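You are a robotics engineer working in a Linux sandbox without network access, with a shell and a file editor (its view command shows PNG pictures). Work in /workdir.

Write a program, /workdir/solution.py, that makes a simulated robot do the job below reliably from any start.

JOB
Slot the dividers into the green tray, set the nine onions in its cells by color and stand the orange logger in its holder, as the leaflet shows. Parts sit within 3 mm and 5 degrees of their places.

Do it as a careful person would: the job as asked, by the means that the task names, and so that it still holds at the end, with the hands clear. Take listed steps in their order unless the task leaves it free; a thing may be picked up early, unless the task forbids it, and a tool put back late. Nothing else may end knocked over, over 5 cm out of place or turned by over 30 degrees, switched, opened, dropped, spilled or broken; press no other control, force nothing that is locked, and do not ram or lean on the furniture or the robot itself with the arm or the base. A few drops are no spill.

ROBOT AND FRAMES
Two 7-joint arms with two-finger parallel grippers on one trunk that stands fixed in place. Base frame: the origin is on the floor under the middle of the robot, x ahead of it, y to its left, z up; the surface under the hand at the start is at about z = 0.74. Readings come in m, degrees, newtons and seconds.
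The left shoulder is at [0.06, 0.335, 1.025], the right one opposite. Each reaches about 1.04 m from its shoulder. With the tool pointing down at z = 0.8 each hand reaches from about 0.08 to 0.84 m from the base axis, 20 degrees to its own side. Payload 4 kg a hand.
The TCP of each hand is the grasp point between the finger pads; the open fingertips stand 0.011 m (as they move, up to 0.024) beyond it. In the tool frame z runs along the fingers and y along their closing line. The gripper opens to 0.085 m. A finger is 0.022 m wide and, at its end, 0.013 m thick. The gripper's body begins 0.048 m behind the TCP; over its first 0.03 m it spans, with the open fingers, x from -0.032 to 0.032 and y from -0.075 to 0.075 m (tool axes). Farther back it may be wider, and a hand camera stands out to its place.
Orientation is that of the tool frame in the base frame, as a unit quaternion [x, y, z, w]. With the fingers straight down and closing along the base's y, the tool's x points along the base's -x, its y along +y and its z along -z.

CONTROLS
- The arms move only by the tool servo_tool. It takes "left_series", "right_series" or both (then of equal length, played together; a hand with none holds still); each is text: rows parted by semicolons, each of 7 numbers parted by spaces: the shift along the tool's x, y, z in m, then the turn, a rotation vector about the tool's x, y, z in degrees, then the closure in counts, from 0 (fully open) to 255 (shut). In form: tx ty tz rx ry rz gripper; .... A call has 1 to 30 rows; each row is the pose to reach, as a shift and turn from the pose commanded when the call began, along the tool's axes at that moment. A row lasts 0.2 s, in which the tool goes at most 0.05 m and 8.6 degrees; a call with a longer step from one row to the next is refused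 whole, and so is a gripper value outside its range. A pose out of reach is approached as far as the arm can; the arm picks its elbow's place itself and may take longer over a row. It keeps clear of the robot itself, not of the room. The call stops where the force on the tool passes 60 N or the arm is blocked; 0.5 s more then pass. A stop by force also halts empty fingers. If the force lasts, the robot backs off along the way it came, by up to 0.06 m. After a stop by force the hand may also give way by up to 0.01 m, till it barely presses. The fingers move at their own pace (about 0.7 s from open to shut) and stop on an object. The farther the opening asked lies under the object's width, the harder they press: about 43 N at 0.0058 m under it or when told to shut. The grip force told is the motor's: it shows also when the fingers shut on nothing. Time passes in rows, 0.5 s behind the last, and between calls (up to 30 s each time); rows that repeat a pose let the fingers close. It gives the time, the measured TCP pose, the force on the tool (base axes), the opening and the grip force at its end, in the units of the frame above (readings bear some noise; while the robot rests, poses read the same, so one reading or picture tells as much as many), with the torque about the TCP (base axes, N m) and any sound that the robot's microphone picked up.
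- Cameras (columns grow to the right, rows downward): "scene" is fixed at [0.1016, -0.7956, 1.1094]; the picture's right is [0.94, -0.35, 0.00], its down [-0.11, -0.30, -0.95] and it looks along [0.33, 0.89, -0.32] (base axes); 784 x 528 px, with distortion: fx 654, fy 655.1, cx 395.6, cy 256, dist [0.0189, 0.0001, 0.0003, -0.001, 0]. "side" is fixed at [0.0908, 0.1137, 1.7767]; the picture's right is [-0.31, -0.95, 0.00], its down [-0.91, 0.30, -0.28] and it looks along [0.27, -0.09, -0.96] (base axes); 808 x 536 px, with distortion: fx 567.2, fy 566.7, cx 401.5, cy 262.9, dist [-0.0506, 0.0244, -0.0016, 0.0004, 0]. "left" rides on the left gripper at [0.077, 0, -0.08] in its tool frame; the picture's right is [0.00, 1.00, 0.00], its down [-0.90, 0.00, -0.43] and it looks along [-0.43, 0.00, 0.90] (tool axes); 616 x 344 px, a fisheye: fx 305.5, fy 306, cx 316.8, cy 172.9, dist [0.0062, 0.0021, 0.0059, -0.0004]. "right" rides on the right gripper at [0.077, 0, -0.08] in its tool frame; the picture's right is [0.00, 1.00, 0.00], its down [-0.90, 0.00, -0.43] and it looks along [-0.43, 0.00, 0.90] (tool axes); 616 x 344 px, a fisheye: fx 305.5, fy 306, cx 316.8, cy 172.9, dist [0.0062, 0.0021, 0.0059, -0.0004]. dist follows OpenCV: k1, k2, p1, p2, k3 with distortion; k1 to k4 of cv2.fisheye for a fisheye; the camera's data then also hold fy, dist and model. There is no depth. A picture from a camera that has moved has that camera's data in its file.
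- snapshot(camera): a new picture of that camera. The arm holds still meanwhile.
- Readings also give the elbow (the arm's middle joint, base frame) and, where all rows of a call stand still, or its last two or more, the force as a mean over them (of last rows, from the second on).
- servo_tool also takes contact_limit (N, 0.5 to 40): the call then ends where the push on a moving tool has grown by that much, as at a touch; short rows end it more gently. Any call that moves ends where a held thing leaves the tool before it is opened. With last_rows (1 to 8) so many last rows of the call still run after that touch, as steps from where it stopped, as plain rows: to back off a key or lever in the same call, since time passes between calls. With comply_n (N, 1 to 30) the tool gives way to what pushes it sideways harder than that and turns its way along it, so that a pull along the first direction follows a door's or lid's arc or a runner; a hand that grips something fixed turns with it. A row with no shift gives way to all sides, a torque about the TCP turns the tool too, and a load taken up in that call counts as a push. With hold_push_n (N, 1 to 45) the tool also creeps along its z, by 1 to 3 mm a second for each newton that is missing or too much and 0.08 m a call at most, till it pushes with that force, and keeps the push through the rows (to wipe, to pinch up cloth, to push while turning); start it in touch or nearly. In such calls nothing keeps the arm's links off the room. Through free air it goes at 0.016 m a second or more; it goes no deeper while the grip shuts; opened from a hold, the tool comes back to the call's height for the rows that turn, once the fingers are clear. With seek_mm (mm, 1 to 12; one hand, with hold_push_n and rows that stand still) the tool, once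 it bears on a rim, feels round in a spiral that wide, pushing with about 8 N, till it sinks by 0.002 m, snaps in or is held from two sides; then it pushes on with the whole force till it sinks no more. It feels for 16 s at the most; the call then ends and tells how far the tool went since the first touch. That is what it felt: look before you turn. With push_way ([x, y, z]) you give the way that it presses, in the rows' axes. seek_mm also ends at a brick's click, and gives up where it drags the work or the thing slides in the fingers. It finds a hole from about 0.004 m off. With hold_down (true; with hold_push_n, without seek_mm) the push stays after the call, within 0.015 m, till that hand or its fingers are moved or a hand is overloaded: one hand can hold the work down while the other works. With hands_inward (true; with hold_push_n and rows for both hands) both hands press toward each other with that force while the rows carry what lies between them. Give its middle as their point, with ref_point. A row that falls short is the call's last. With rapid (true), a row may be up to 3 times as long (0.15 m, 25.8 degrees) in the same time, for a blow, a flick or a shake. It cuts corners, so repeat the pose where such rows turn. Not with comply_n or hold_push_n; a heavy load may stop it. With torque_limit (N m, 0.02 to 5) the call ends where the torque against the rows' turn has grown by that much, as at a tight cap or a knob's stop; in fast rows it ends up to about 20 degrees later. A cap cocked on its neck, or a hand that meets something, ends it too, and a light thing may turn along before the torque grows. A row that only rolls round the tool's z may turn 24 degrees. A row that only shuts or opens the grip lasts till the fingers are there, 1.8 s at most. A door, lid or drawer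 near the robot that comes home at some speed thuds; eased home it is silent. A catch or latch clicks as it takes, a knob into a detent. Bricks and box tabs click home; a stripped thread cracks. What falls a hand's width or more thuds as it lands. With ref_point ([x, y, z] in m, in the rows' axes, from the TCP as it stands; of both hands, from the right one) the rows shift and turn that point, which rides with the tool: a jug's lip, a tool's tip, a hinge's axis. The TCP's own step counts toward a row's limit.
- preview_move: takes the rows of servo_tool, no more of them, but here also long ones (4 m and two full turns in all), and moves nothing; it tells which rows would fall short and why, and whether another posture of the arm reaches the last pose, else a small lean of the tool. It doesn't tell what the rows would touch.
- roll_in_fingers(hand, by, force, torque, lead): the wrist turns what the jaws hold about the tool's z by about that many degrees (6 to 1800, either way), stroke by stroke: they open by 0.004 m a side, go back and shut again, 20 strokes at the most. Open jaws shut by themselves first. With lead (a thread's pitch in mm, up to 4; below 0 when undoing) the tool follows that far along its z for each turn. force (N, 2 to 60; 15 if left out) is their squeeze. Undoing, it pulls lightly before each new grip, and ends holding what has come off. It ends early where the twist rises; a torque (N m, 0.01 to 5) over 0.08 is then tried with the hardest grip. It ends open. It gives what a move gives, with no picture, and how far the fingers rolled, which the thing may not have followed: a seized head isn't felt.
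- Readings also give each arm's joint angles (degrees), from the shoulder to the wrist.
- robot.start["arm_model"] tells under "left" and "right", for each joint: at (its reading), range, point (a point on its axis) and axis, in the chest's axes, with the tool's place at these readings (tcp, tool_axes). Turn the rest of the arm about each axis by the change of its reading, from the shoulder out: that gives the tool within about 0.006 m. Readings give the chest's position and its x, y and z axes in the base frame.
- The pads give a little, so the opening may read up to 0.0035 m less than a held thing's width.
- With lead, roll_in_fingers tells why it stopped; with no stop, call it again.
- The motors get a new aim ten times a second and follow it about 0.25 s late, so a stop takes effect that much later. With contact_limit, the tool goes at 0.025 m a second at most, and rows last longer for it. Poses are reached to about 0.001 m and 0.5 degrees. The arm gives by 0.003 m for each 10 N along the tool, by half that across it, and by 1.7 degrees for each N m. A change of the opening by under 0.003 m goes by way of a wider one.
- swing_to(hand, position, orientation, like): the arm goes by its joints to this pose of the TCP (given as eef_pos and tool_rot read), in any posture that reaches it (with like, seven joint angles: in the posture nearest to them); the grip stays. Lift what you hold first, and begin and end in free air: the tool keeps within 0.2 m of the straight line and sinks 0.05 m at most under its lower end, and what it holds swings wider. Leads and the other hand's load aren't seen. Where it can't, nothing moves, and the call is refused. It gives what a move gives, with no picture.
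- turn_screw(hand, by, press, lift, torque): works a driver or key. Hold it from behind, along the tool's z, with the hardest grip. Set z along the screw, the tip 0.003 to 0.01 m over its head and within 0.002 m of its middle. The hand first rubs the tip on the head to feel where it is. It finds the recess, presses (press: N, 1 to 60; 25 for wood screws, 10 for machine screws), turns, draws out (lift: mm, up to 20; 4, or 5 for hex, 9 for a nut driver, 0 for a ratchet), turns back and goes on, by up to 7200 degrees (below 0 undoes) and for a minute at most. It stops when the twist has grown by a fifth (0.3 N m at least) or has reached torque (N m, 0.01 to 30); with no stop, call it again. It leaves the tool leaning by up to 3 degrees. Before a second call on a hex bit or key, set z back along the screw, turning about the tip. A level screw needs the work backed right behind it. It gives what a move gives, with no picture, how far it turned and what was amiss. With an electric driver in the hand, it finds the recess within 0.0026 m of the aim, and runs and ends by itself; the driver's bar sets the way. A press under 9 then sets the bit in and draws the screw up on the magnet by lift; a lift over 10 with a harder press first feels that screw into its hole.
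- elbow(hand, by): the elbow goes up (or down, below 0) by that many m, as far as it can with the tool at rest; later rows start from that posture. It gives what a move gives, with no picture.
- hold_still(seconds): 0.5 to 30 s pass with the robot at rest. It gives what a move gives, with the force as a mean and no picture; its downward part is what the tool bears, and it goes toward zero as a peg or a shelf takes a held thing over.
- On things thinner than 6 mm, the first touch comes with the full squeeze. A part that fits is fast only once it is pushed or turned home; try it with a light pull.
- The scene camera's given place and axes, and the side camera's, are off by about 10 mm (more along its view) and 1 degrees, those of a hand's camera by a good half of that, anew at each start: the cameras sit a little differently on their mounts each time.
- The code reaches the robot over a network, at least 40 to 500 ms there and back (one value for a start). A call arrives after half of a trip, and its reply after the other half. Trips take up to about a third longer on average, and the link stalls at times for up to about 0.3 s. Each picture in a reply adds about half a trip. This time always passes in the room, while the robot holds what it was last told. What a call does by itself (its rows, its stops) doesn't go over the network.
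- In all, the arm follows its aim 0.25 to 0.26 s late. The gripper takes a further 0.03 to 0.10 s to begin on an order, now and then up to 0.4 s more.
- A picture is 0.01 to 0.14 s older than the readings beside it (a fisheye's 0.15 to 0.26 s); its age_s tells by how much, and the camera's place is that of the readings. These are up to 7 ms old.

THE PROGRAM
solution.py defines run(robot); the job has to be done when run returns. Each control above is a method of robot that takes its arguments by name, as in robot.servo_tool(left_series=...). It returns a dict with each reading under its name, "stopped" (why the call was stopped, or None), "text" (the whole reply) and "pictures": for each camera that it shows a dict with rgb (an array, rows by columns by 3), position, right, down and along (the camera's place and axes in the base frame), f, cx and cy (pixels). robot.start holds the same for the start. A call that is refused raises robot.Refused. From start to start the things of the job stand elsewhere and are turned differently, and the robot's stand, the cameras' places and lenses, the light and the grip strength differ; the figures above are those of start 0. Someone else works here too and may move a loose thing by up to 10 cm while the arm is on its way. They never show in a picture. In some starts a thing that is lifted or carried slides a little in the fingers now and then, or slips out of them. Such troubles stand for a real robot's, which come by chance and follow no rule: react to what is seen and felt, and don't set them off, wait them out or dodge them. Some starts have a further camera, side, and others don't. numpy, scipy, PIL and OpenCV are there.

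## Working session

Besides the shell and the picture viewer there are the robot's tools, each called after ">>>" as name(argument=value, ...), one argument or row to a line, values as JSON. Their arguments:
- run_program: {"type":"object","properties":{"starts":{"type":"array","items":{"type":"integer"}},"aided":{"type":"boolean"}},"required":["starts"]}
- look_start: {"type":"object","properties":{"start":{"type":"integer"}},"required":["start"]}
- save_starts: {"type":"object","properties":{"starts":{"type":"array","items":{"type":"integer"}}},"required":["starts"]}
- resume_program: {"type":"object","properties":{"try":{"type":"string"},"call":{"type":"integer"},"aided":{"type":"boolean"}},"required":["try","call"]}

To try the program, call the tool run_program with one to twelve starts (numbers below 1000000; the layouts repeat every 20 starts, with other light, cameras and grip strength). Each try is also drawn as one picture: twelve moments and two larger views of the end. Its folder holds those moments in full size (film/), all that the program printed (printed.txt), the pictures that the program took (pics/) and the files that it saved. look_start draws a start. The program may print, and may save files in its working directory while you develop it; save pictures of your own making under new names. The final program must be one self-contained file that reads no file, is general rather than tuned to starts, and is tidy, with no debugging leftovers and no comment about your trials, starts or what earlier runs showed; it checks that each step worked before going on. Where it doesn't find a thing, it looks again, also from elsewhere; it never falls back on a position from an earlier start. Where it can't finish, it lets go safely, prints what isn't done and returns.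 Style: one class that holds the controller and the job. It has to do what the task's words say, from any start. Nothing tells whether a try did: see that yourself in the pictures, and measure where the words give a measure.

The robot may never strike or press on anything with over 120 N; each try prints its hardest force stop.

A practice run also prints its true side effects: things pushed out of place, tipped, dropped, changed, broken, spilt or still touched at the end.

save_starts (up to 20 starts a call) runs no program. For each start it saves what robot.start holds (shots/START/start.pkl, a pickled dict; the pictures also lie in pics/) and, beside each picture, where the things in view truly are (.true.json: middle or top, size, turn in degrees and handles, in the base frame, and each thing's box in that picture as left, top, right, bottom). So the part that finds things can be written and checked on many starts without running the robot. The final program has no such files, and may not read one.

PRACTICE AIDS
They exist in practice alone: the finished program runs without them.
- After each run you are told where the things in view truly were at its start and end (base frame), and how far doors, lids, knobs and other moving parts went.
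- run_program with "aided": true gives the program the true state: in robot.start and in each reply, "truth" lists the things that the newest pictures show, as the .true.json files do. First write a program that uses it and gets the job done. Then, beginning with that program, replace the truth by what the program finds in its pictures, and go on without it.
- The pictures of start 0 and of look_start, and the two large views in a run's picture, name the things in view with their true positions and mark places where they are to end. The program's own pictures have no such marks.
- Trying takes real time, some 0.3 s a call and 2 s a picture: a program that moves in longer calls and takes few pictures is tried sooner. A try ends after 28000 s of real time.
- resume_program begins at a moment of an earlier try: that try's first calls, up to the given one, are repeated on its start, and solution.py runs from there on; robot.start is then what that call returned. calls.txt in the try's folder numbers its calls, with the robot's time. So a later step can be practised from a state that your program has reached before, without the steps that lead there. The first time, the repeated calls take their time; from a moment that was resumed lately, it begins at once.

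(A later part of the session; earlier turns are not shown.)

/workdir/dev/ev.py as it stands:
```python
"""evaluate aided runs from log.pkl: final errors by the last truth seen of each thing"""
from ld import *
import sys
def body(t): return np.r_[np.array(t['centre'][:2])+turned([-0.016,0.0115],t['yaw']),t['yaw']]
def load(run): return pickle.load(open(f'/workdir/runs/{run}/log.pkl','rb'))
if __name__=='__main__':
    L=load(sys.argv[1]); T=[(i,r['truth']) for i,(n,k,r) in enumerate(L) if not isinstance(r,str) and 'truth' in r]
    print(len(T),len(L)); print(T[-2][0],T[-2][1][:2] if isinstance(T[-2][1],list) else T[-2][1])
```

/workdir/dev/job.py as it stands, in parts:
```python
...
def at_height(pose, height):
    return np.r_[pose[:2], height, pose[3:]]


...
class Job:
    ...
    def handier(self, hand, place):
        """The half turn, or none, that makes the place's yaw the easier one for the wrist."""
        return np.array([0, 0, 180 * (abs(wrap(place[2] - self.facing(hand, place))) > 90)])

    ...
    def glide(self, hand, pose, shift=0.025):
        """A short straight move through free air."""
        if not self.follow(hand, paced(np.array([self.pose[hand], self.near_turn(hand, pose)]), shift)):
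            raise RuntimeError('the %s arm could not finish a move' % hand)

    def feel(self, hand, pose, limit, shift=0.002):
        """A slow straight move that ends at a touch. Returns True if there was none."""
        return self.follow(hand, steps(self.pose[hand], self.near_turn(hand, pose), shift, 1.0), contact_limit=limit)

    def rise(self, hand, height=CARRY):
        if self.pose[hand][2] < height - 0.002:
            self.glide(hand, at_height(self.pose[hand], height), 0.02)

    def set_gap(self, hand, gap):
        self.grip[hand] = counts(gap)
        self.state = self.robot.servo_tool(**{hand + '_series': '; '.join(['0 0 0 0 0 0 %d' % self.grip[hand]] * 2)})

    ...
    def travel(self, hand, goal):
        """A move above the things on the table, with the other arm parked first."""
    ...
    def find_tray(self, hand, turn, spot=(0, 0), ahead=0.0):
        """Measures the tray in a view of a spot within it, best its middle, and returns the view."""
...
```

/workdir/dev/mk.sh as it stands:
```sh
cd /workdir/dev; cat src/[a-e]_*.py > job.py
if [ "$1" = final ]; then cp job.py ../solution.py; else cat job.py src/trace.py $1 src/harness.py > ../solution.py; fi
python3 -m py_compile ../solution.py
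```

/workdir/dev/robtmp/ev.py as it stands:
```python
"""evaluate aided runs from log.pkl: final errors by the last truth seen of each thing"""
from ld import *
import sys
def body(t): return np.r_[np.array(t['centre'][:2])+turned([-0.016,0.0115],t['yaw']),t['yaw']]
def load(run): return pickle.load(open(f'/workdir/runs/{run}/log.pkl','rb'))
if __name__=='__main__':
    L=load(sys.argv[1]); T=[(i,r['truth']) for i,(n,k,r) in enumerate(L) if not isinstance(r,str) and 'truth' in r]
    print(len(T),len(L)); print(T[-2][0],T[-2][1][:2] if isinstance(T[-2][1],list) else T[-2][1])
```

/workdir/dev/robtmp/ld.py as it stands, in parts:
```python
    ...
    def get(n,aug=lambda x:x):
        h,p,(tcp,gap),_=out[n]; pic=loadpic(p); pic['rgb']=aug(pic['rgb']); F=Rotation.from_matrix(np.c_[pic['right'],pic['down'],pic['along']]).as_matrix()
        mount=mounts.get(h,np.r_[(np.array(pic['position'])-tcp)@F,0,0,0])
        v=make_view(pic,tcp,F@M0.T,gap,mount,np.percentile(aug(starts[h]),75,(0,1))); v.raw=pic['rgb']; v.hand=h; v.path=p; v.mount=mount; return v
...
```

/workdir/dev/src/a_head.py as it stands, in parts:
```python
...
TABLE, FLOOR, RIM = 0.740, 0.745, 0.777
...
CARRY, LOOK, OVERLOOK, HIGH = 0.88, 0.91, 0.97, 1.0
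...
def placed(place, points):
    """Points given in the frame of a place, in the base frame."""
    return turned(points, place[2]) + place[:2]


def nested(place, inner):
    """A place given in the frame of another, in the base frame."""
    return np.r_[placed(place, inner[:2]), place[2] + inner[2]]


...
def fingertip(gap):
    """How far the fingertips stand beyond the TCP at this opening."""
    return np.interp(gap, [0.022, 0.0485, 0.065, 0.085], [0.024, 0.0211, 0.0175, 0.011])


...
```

>>> run_program(
  starts=[120,121,122,136],
  aided=true,
)

```text
start 120: the program ran to its end; ended at 1079 s after 532 calls; force stops 0; side effects: none; picture: runs/044_start120/film.png
truly, at the start (base frame, m): trial tray middle [0.398, 0.107, 0.758], turned 88.0 degrees; white divider middle [0.374, 0.356, 0.766], turned -16.0 degrees; blue divider middle [0.393, 0.426, 0.766], turned -16.0 degrees; white divider middle [0.364, 0.322, 0.766], turned -16.0 degrees; blue divider middle [0.383, 0.391, 0.766], turned -16.0 degrees; humidity logger middle [0.528, 0.33, 0.769], turned 43.0 degrees; small white onion middle [0.386, -0.232, 0.761], turned -94.0 degrees; small brown onion middle [0.49, -0.328, 0.762], turned -83.0 degrees; small red onion middle [0.292, -0.09, 0.761], turned -109.0 degrees; small brown onion middle [0.496, -0.097, 0.762], turned -11.0 degrees; small red onion middle [0.267, -0.35, 0.761], turned -101.0 degrees; small white onion middle [0.502, -0.182, 0.761], turned 119.0 degrees; small red onion middle [0.392, -0.312, 0.761], turned -81.0 degrees; small white onion middle [0.386, -0.109, 0.761], turned 173.0 degrees; small brown onion middle [0.278, -0.202, 0.762], turned 48.0 degrees; wooden comb stand middle [0.379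, 0.374, 0.75], turned -106.0 degrees
truly, at the end (base frame, m): trial tray middle [0.4, 0.104, 0.758], turned 88.0 degrees; white divider middle [0.352, 0.09, 0.761], turned -92.0 degrees; blue divider middle [0.39, 0.128, 0.761], turned -2.0 degrees; white divider middle [0.426, 0.087, 0.761], turned -92.0 degrees; blue divider middle [0.388, 0.048, 0.761], turned -2.0 degrees; humidity logger middle [0.314, 0.228, 0.774], turned -8.0 degrees; small white onion middle [0.46, 0.007, 0.766], turned -75.0 degrees; small brown onion middle [0.463, 0.087, 0.767], turned -43.0 degrees; small red onion middle [0.312, 0.01, 0.766], turned -92.0 degrees; small brown onion middle [0.318, 0.171, 0.767], turned -14.0 degrees; small red onion middle [0.389, 0.087, 0.766], turned -74.0 degrees; small white onion middle [0.314, 0.089, 0.766], turned 126.0 degrees; small red onion middle [0.464, 0.165, 0.766], turned -138.0 degrees; small white onion middle [0.391, 0.169, 0.766], turned 180.0 degrees; small brown onion middle [0.387, 0.007, 0.767], turned 75.0 degrees; air nozzle middle [0.369, 0.621, 0.763], turned 180.0 degrees
truly, parts that move: brown mailer left inner wall turns from 90 (shut) to 0 (open) degrees: 0 at the start, 0 to 0 on the way, 0 at the end
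blind 0 ['stopped', 'text', 'clock', 'left_eef_pos', 'left_tool_rot', 'left_wrist_force', 'left_mean force', 'left_moment']
A step failed: the red onion is off its place.
calls 533 secs 1079 fails ["'the red onion is off its place')"]

start 121: the program ran to its end; ended at 958 s after 477 calls; force stops 0; side effects: none; picture: runs/044_start121/film.png
truly, at the start (base frame, m): trial tray middle [0.382, 0.075, 0.758], turned -90.0 degrees; white divider middle [0.399, 0.359, 0.766], turned 18.0 degrees; blue divider middle [0.377, 0.427, 0.766], turned 18.0 degrees; white divider middle [0.41, 0.324, 0.766], turned 18.0 degrees; blue divider middle [0.388, 0.393, 0.766], turned 18.0 degrees; humidity logger middle [0.611, 0.401, 0.769], turned 59.0 degrees; small white onion middle [0.38, -0.195, 0.761], turned -104.0 degrees; small brown onion middle [0.471, -0.275, 0.762], turned -88.0 degrees; small red onion middle [0.282, -0.112, 0.761], turned 124.0 degrees; small brown onion middle [0.474, -0.149, 0.762], turned 23.0 degrees; small red onion middle [0.272, -0.324, 0.761], turned 52.0 degrees; small white onion middle [0.587, -0.209, 0.761], turned 112.0 degrees; small red onion middle [0.378, -0.321, 0.761], turned -12.0 degrees; small white onion middle [0.367, -0.113, 0.761], turned 136.0 degrees; small brown onion middle [0.288, -0.202, 0.762], turned 63.0 degrees; leaflet middle [0.693, 0.08, 0.873], turned -87.0 degrees
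truly, at the end (base frame, m): trial tray middle [0.386, 0.069, 0.758], turned -90.0 degrees; white divider middle [0.36, 0.085, 0.761], turned -90.0 degrees; blue divider middle [0.396, 0.045, 0.761], turned 0.0 degrees; white divider middle [0.434, 0.085, 0.761], turned -90.0 degrees; blue divider middle [0.397, 0.125, 0.761], turned 0.0 degrees; humidity logger middle [0.475, -0.053, 0.774], turned -31.0 degrees; small white onion middle [0.396, 0.004, 0.766], turned -83.0 degrees; small brown onion middle [0.472, 0.004, 0.767], turned -57.0 degrees; small red onion middle [0.471, 0.165, 0.766], turned 125.0 degrees; small brown onion middle [0.323, 0.086, 0.767], turned 45.0 degrees; small red onion middle [0.396, 0.085, 0.766], turned 81.0 degrees; small white onion middle [0.471, 0.084, 0.766], turned 63.0 degrees; small red onion middle [0.324, 0.005, 0.766], turned 28.0 degrees; small white onion middle [0.322, 0.164, 0.766], turned 136.0 degrees; small brown onion middle [0.396, 0.164, 0.767], turned 92.0 degrees; air nozzle middle [0.369, 0.621, 0.763], turned 180.0 degrees
truly, parts that move: brown mailer left inner wall turns from 90 (shut) to 0 (open) degrees: 0 at the start, 0 to 0 on the way, 0 at the end
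blind 0 ['stopped', 'text', 'clock', 'left_eef_pos', 'left_tool_rot', 'left_wrist_force', 'left_mean force', 'left_moment']
calls 478 secs 989 fails []

start 122: the program ran to its end; ended at 1045 s after 526 calls; force stops 0; side effects: none; picture: runs/044_start122/film.png
truly, at the start (base frame, m): trial tray middle [0.49, 0.008, 0.758], turned 2.0 degrees; white divider middle [0.442, 0.329, 0.766], turned 36.0 degrees; blue divider middle [0.401, 0.388, 0.766], turned 36.0 degrees; white divider middle [0.463, 0.3, 0.766], turned 36.0 degrees; blue divider middle [0.422, 0.358, 0.766], turned 36.0 degrees; humidity logger middle [0.622, 0.28, 0.769], turned 180.0 degrees; small white onion middle [0.472, -0.252, 0.761], turned -107.0 degrees; small brown onion middle [0.539, -0.344, 0.762], turned -113.0 degrees; small red onion middle [0.292, -0.172, 0.761], turned 58.0 degrees; small brown onion middle [0.486, -0.169, 0.762], turned 16.0 degrees; small red onion middle [0.416, -0.427, 0.761], turned 159.0 degrees; small white onion middle [0.702, -0.23, 0.761], turned 124.0 degrees; small red onion middle [0.405, -0.332, 0.761], turned 64.0 degrees; small white onion middle [0.397, -0.205, 0.761], turned 3.0 degrees; small brown onion middle [0.328, -0.291, 0.762], turned -166.0 degrees; wooden comb stand middle [0.432, 0.344, 0.75], turned -54.0 degrees
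truly, at the end (base frame, m): trial tray middle [0.491, 0.003, 0.758], turned 2.0 degrees; white divider middle [0.473, 0.05, 0.761], turned 2.0 degrees; blue divider middle [0.515, 0.014, 0.761], turned -88.0 degrees; white divider middle [0.476, -0.024, 0.761], turned 2.0 degrees; blue divider middle [0.434, 0.011, 0.761], turned -88.0 degrees; humidity logger middle [0.61, 0.096, 0.774], turned -158.0 degrees; small white onion middle [0.554, 0.016, 0.766], turned -66.0 degrees; small brown onion middle [0.477, -0.059, 0.767], turned 37.0 degrees; small red onion middle [0.474, 0.014, 0.766], turned 79.0 degrees; small brown onion middle [0.394, 0.01, 0.767], turned 6.0 degrees; small red onion middle [0.393, 0.083, 0.766], turned -140.0 degrees; small white onion middle [0.398, -0.063, 0.766], turned 167.0 degrees; small red onion middle [0.556, -0.058, 0.766], turned 115.0 degrees; small white onion middle [0.472, 0.087, 0.766], turned 35.0 degrees; small brown onion middle [0.551, 0.089, 0.767], turned -125.0 degrees; driver module middle [0.364, 0.571, 0.764], turned -90.0 degrees
truly, parts that move: brown mailer left inner wall turns from 90 (shut) to 0 (open) degrees: 0 at the start, 0 to 0 on the way, 0 at the end
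blind 1 ['stopped', 'text', 'clock', 'left_eef_pos', 'left_tool_rot', 'left_wrist_force', 'left_mean force', 'left_moment']
A step failed: the brown onion is off its place.
A step failed: the white onion is off its place.
calls 527 secs 1053 fails ["'the brown onion is off its place')", "'the white onion is off its place')"]

start 136: the program ran to its end; ended at 916 s after 446 calls; force stops 0; side effects: none; picture: runs/044_start136/film.png
truly, at the start (base frame, m): trial tray middle [0.504, 0.124, 0.758], turned -1.0 degrees; white divider middle [0.452, 0.355, 0.766], turned -13.0 degrees; blue divider middle [0.468, 0.425, 0.766], turned -13.0 degrees; white divider middle [0.444, 0.32, 0.766], turned -13.0 degrees; blue divider middle [0.46, 0.39, 0.766], turned -13.0 degrees; humidity logger middle [0.598, 0.311, 0.769], turned -174.0 degrees; small white onion middle [0.461, -0.154, 0.761], turned -177.0 degrees; small brown onion middle [0.528, -0.319, 0.762], turned -88.0 degrees; small red onion middle [0.36, -0.053, 0.761], turned 141.0 degrees; small brown onion middle [0.565, -0.118, 0.762], turned 4.0 degrees; small red onion middle [0.336, -0.285, 0.761], turned 92.0 degrees; small white onion middle [0.539, -0.197, 0.761], turned -124.0 degrees; small red onion middle [0.449, -0.31, 0.761], turned 51.0 degrees; small white onion middle [0.529, -0.051, 0.761], turned 1.0 degrees; small brown onion middle [0.36, -0.202, 0.762], turned 50.0 degrees; wooden comb stand middle [0.456, 0.373, 0.75], turned -103.0 degrees
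truly, at the end (base frame, m): trial tray middle [0.505, 0.121, 0.758], turned 0.0 degrees; white divider middle [0.489, 0.094, 0.761], turned 0.0 degrees; blue divider middle [0.529, 0.131, 0.761], turned -90.0 degrees; white divider middle [0.489, 0.169, 0.761], turned 0.0 degrees; blue divider middle [0.449, 0.132, 0.761], turned -90.0 degrees; humidity logger middle [0.627, 0.21, 0.774], turned 177.0 degrees; small white onion middle [0.489, 0.207, 0.766], turned -176.0 degrees; small brown onion middle [0.411, 0.133, 0.767], turned -40.0 degrees; small red onion middle [0.487, 0.132, 0.766], turned 142.0 degrees; small brown onion middle [0.489, 0.058, 0.767], turned 32.0 degrees; small red onion middle [0.57, 0.057, 0.766], turned 130.0 degrees; small white onion middle [0.408, 0.059, 0.766], turned -95.0 degrees; small red onion middle [0.408, 0.207, 0.766], turned 100.0 degrees; small white onion middle [0.568, 0.131, 0.766], turned -9.0 degrees; small brown onion middle [0.569, 0.205, 0.767], turned 61.0 degrees; driver module middle [0.364, 0.621, 0.764], turned -90.0 degrees
truly, parts that move: brown mailer left inner wall turns from 90 (shut) to 0 (open) degrees: 0 at the start, 0 to 0 on the way, 0 at the end
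blind 1 ['stopped', 'text', 'clock', 'left_eef_pos', 'left_tool_rot', 'left_wrist_force', 'left_mean force', 'left_moment']
calls 447 secs 950 fails []
```

```bash
cd /workdir/dev; cat > t75.py <<'E'
from ev import *
for run in sys.argv[1:]:
    L=load(run); seated=False; last=None; print(run)
    for i,(n,k,r) in enumerate(L):
        if isinstance(r,str): continue
        if n=='hold_still':
            h='left' if r['left_eef_pos'][2]<r['right_eef_pos'][2] else 'right'
            print('%d%s:%.2f'%(i,h[0],np.hypot(*r[h+'_mean force'][:2])),end=' ')
        if n!='snapshot' or 'truth' not in r: continue
        D=[t for t in r['truth'] if 'divider' in t['name']]
        if len(D)==4 and all(abs(t['centre'][2]-0.761)<0.0005 and not t.get('tilt') for t in D): seated=True
        now=[(t['name'][0],t['centre'][2],t.get('tilt')) for t in D if t['centre'][2]>0.7615]
        if seated and len(D)==4 and now!=last: print('\n  dividers at',i,now); last=now
    print()
E
OMP_NUM_THREADS=1 python3 t75.py 044_start120 044_start121 044_start122 044_start136; grep -n "press_crossings" -A22 ../runs/044_start136/trace.txt | cut -c1-170 | head -40; grep -h "< press_div" ../runs/044*/trace.txt | tr -d ' \n'
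```

```text
044_start120
1r:0.28 60l:0.09 92l:0.17 124l:0.44 156l:0.07 
  dividers at 161 []
183l:2.29 185l:2.44 187l:0.27 211l:0.24 232l:0.21 252l:2.40 254l:0.98 256l:0.26 280l:0.78 282l:0.68 284l:0.32 308l:1.41 310l:1.49 312l:0.54 337l:0.36 362r:2.31 364r:1.32 366r:0.14 387r:0.26 407r:2.48 409r:0.42 433r:2.76 435r:0.86 437r:0.17 461r:0.21 485l:0.10 
044_start121
1r:0.36 60l:0.23 92l:0.23 124l:0.17 156l:0.12 
  dividers at 161 []
184r:2.69 186r:2.18 188r:0.16 212r:2.50 214r:0.70 216r:0.29 240r:2.48 242r:0.80 244r:0.14 268r:0.12 294l:0.27 318l:3.01 320l:2.49 322l:0.38 347r:2.16 349r:1.49 351r:0.09 375r:3.87 377r:2.72 379r:1.16 404r:2.75 406r:2.75 408r:1.10 433l:0.12 
044_start122
1r:0.24 60l:0.06 92l:0.10 124l:0.17 156l:0.17 
  dividers at 161 []
184r:2.90 
  dividers at 188 [('b', 0.766, 3)]
205r:0.17 225r:2.92 
  dividers at 229 []
249r:0.86 273r:0.18 297r:0.47 321r:0.17 345r:0.98 369r:1.25 393r:0.95 417r:2.60 438r:0.16 458r:0.26 482l:0.12 
044_start136
1l:0.25 60l:0.15 92l:0.04 124l:0.19 156l:0.20 
  dividers at 161 []
183l:2.38 207l:0.13 232r:0.42 257l:1.09 281l:0.66 306r:2.61 
  dividers at 310 [('b', 0.763, 2), ('w', 0.766, 3), ('b', 0.766, 3)]
330r:2.53 
  dividers at 334 []
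354r:2.37 
  dividers at 358 [('b', 0.765, 2)]
378r:0.18 
  dividers at 382 []
402l:0.17 
839:> press_crossings()
840-  > find_tray(left, 90.0, [0.04 0.  ], 0.05)
841-    #407 l t831 [0.5277, 0.1583, 0.9095] F [0.1, -1.0, 0.9] M [-0.01, 0.02, -0.05] gap 0.0424 J [  5  36 -25  87  16  62  57] 
842-    #408 snap left
843-    = fit_tray([view], [  0.4873   0.1314 359.7344]) -> [[  0.4889   0.1309 359.608 ], None]
844-  > press_divider(left, [  0.5289   0.1307 449.608 ], 0.037)
845-    #409 l t832 [0.5282, 0.1582, 0.9099] F [-0.02, 0.17, -0.01] M [-0.01, -0.03, -0.02] gap 0.0 J [  5  36 -25  87  16  62  57] 
846-    #410 l t834 [0.5301, 0.0939, 0.8803] F [0.3, -0.6, -0.1] M [-0.02, 0.0, 0.01] gap 0.0 J [ 13  41 -24  83  18  60  50] 
847-    #411 l t841 [0.528, 0.0942, 0.8006] F [0.4, 0.6, 0.2] M [0.01, -0.02, 0.0] gap 0.0 J [ 14  47 -21  88  20  49  48] STOP row 29 (left hand): the force on the tool 
848-    #412 l t843 [0.5294, 0.0939, 0.8801] F [-0.4, 0.0, -0.5] M [0.01, -0.02, -0.02] gap 0.0 J [ 13  40 -24  84  18  59  50] 
849-    #413 l t845 [0.5305, 0.1668, 0.8803] F [0.2, -0.6, -0.4] M [0.01, -0.01, 0.02] gap 0.0 J [  4  37 -24  90  17  56  57] 
850-    #414 l t851 [0.5288, 0.1666, 0.8007] F [-0.7, -0.4, 0.3] M [-0.03, 0.03, -0.02] gap 0.0 J [  6  44 -21  94  21  45  54] STOP row 30 (left hand): the force on the 
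851-    #415 l t853 [0.5294, 0.1674, 0.8799] F [0.8, -0.4, 0.3] M [0.0, -0.03, 0.04] gap 0.0 J [  4  37 -24  90  17  56  57] 
852-  < press_divider 0.0004
853-  > find_tray(left, 90.0, [-0.04  0.  ], 0.05)
854-    #416 l t855 [0.4496, 0.1579, 0.9114] F [0.4, -0.3, -0.1] M [0.02, 0.01, -0.04] gap 0.0 J [  5  27 -27 102  14  54  52] 
855-    #417 snap left
856-    = fit_tray([view], [  0.4889   0.1309 359.608 ]) -> [[  0.4891   0.1311 359.5825], None]
857-  > press_divider(left, [  0.4491   0.1314 449.5825], 0.037)
858-    #418 l t856 [0.4494, 0.1578, 0.9107] F [0.08, 0.33, 0.01] M [0.01, 0.01, 0.0] gap 0.0 J [  5  27 -26 102  14  54  52] 
859-    #419 l t858 [0.4486, 0.0939, 0.8797] F [0.6, -0.7, -0.6] M [0.04, -0.02, 0.01] gap 0.0 J [ 14  33 -25  98  17  52  44] 
860-    #420 l t865 [0.4491, 0.0956, 0.8006] F [-0.5, -0.5, 1.8] M [0.02, 0.02, -0.02] gap 0.0 J [ 17  40 -21 103  21  41  41] STOP row 29 (left hand): the force on the t
861-    #421 l t867 [0.4482, 0.0944, 0.8805] F [0.7, -0.7, -0.5] M [-0.01, 0.02, -0.02] gap 0.0 J [ 14  33 -25  99  17  52  44] 
<press_divider0.0002<press_divider0.0003<press_divider0.0002<press_divider0.0003<press_divider0.0003<press_divider0.0003<press_divider0.0004<press_divider0.0004
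```

```bash
cd /workdir/dev; cat > x11.py <<'E'


def EXPERIMENT(job):
    """Draws one end of a blue divider up before the crossings are pressed."""
    plain, done = job.press_crossings, []
    def press_crossings():
        if not done:
            done.append(1); hand = 'left'; odd = int(job.robot.start['left_eef_pos'][0] * 1e4) % 2
            local = np.array([0.04 if odd else -0.04, 0, 90.0]); local += job.handier(hand, nested(job.tray, local))
            job.find_tray(hand, local[2], local[:2], 0.05); slot = nested(job.tray, local)
            pose = np.r_[placed(slot, [0.053, 0]), RIM - 0.006 + fingertip(0), slot[2], 0]
            job.set_gap(hand, 0.010); job.travel(hand, at_height(pose, CARRY)); job.feel(hand, pose, 5, 0.004)
            job.set_gap(hand, 0)
            job.glide(hand, pose + [0, 0, 0.016 if odd else 0.008, 0, 4 if odd else 2], 0.004)
            job.set_gap(hand, 0.010); job.rise(hand)
            print('raised', [(t['centre'][2], t['tilt']) for t in job.robot.snapshot(camera='scene')['truth'] if 'divider' in t['name']])
        return plain()
    job.press_crossings = press_crossings
    job.run()
E
sh mk.sh x11.py
```

```text
(no output)
```

>>> run_program(
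  starts=[123,126],
  aided=true,
)

```text
start 123: the program ran to its end; ended at 893 s after 445 calls; force stops 0; side effects: none; picture: runs/045_start123/film.png
truly, at the start (base frame, m): trial tray middle [0.353, 0.13, 0.758], turned -94.0 degrees; white divider middle [0.354, 0.398, 0.766], turned -29.0 degrees; blue divider middle [0.388, 0.461, 0.766], turned -29.0 degrees; white divider middle [0.337, 0.366, 0.766], turned -29.0 degrees; blue divider middle [0.371, 0.43, 0.766], turned -29.0 degrees; humidity logger middle [0.525, 0.222, 0.769], turned -90.0 degrees; small white onion middle [0.392, -0.182, 0.761], turned -94.0 degrees; small brown onion middle [0.565, -0.21, 0.762], turned -76.0 degrees; small red onion middle [0.302, -0.093, 0.761], turned 116.0 degrees; small brown onion middle [0.533, 0.013, 0.762], turned 8.0 degrees; small red onion middle [0.276, -0.205, 0.761], turned 133.0 degrees; small white onion middle [0.525, -0.091, 0.761], turned 124.0 degrees; small red onion middle [0.516, -0.293, 0.761], turned -119.0 degrees; small white onion middle [0.437, -0.087, 0.761], turned 139.0 degrees; small brown onion middle [0.373, -0.253, 0.762], turned 69.0 degrees; leaflet middle [0.718, 0.141, 0.873], turned -83.0 degrees
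truly, at the end (base frame, m): trial tray middle [0.356, 0.127, 0.758], turned -94.0 degrees; white divider middle [0.331, 0.144, 0.761], turned -94.0 degrees; blue divider middle [0.365, 0.101, 0.761], turned -4.0 degrees; white divider middle [0.405, 0.139, 0.761], turned -94.0 degrees; blue divider middle [0.37, 0.182, 0.761], turned -4.0 degrees; humidity logger middle [0.437, -0.001, 0.774], turned -130.0 degrees; small white onion middle [0.441, 0.136, 0.766], turned -79.0 degrees; small brown onion middle [0.374, 0.221, 0.767], turned -49.0 degrees; small red onion middle [0.288, 0.068, 0.766], turned 113.0 degrees; small brown onion middle [0.436, 0.058, 0.767], turned -7.0 degrees; small red onion middle [0.445, 0.216, 0.766], turned 158.0 degrees; small white onion middle [0.301, 0.226, 0.766], turned 131.0 degrees; small red onion middle [0.367, 0.141, 0.766], turned -92.0 degrees; small white onion middle [0.362, 0.063, 0.766], turned 144.0 degrees; small brown onion middle [0.294, 0.146, 0.767], turned 95.0 degrees; brown mailer left inner wall middle [0.363, -0.556, 0.741], turned to 0.0 degrees (shut 90.0, open 0.0)
truly, parts that move: brown mailer left inner wall turns from 90 (shut) to 0 (open) degrees: 0 at the start, 0 to 0 on the way, 0 at the end
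raised [(0.761, 0), (0.761, 0), (0.761, 0), (0.761, 0)]
calls 446 secs 714 fails []

start 126: the program ran to its end; ended at 902 s after 453 calls; force stops 0; side effects: none; picture: runs/045_start126/film.png
truly, at the start (base frame, m): trial tray middle [0.365, 0.18, 0.758], turned -87.0 degrees; white divider middle [0.42, 0.439, 0.766], turned 8.0 degrees; blue divider middle [0.411, 0.51, 0.766], turned 8.0 degrees; white divider middle [0.425, 0.403, 0.766], turned 8.0 degrees; blue divider middle [0.415, 0.475, 0.766], turned 8.0 degrees; humidity logger middle [0.553, 0.277, 0.769], turned -110.0 degrees; small white onion middle [0.393, -0.129, 0.761], turned -15.0 degrees; small brown onion middle [0.498, -0.188, 0.762], turned -122.0 degrees; small red onion middle [0.259, -0.013, 0.761], turned 148.0 degrees; small brown onion middle [0.575, 0.077, 0.762], turned 51.0 degrees; small red onion middle [0.264, -0.276, 0.761], turned -19.0 degrees; small white onion middle [0.528, -0.015, 0.761], turned -178.0 degrees; small red onion middle [0.431, -0.27, 0.761], turned 27.0 degrees; small white onion middle [0.426, -0.039, 0.761], turned 149.0 degrees; small brown onion middle [0.298, -0.101, 0.762], turned 24.0 degrees; leaflet middle [0.769, 0.238, 0.873], turned -87.0 degrees
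truly, at the end (base frame, m): trial tray middle [0.367, 0.178, 0.758], turned -87.0 degrees; white divider middle [0.414, 0.196, 0.761], turned -87.0 degrees; blue divider middle [0.379, 0.154, 0.761], turned 3.0 degrees; white divider middle [0.34, 0.191, 0.761], turned -87.0 degrees; blue divider middle [0.375, 0.234, 0.761], turned 3.0 degrees; humidity logger middle [0.464, 0.061, 0.774], turned -150.0 degrees; small white onion middle [0.45, 0.198, 0.766], turned -3.0 degrees; small brown onion middle [0.373, 0.273, 0.767], turned -98.0 degrees; small red onion middle [0.446, 0.278, 0.766], turned 170.0 degrees; small brown onion middle [0.303, 0.189, 0.767], turned 43.0 degrees; small red onion middle [0.308, 0.109, 0.766], turned 14.0 degrees; small white onion middle [0.383, 0.115, 0.766], turned -176.0 degrees; small red onion middle [0.375, 0.194, 0.766], turned 61.0 degrees; small white onion middle [0.297, 0.27, 0.766], turned 154.0 degrees; small brown onion middle [0.456, 0.119, 0.767], turned 46.0 degrees; brown mailer left outer wall middle [0.363, -0.575, 0.741], turned to -0.0 degrees (shut 90.0, open 0.0)
truly, parts that move: brown mailer left outer wall turns from 90 (shut) to 0 (open) degrees: -0 at the start, -0 to -0 on the way, -0 at the end; brown mailer left inner wall turns from 90 (shut) to 0 (open) degrees: 0 at the start, 0 to 0 on the way, 0 at the end
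raised [(0.761, 0), (0.773, 4), (0.761, 0), (0.761, 0)]
calls 454 secs 730 fails []
```

```bash
cd /workdir/dev; sh mk.sh final; awk 'length>120' job.py; python3 unused.py; cp job.py job_v7.py; rm -rf src_v7; cp -r src src_v7; cmp job.py ../solution.py && echo same; grep -n -i -E "truth|open\(|pickle|start [0-9]|trial" ../solution.py
```

```text
unused method __init__
unused global run
same
```

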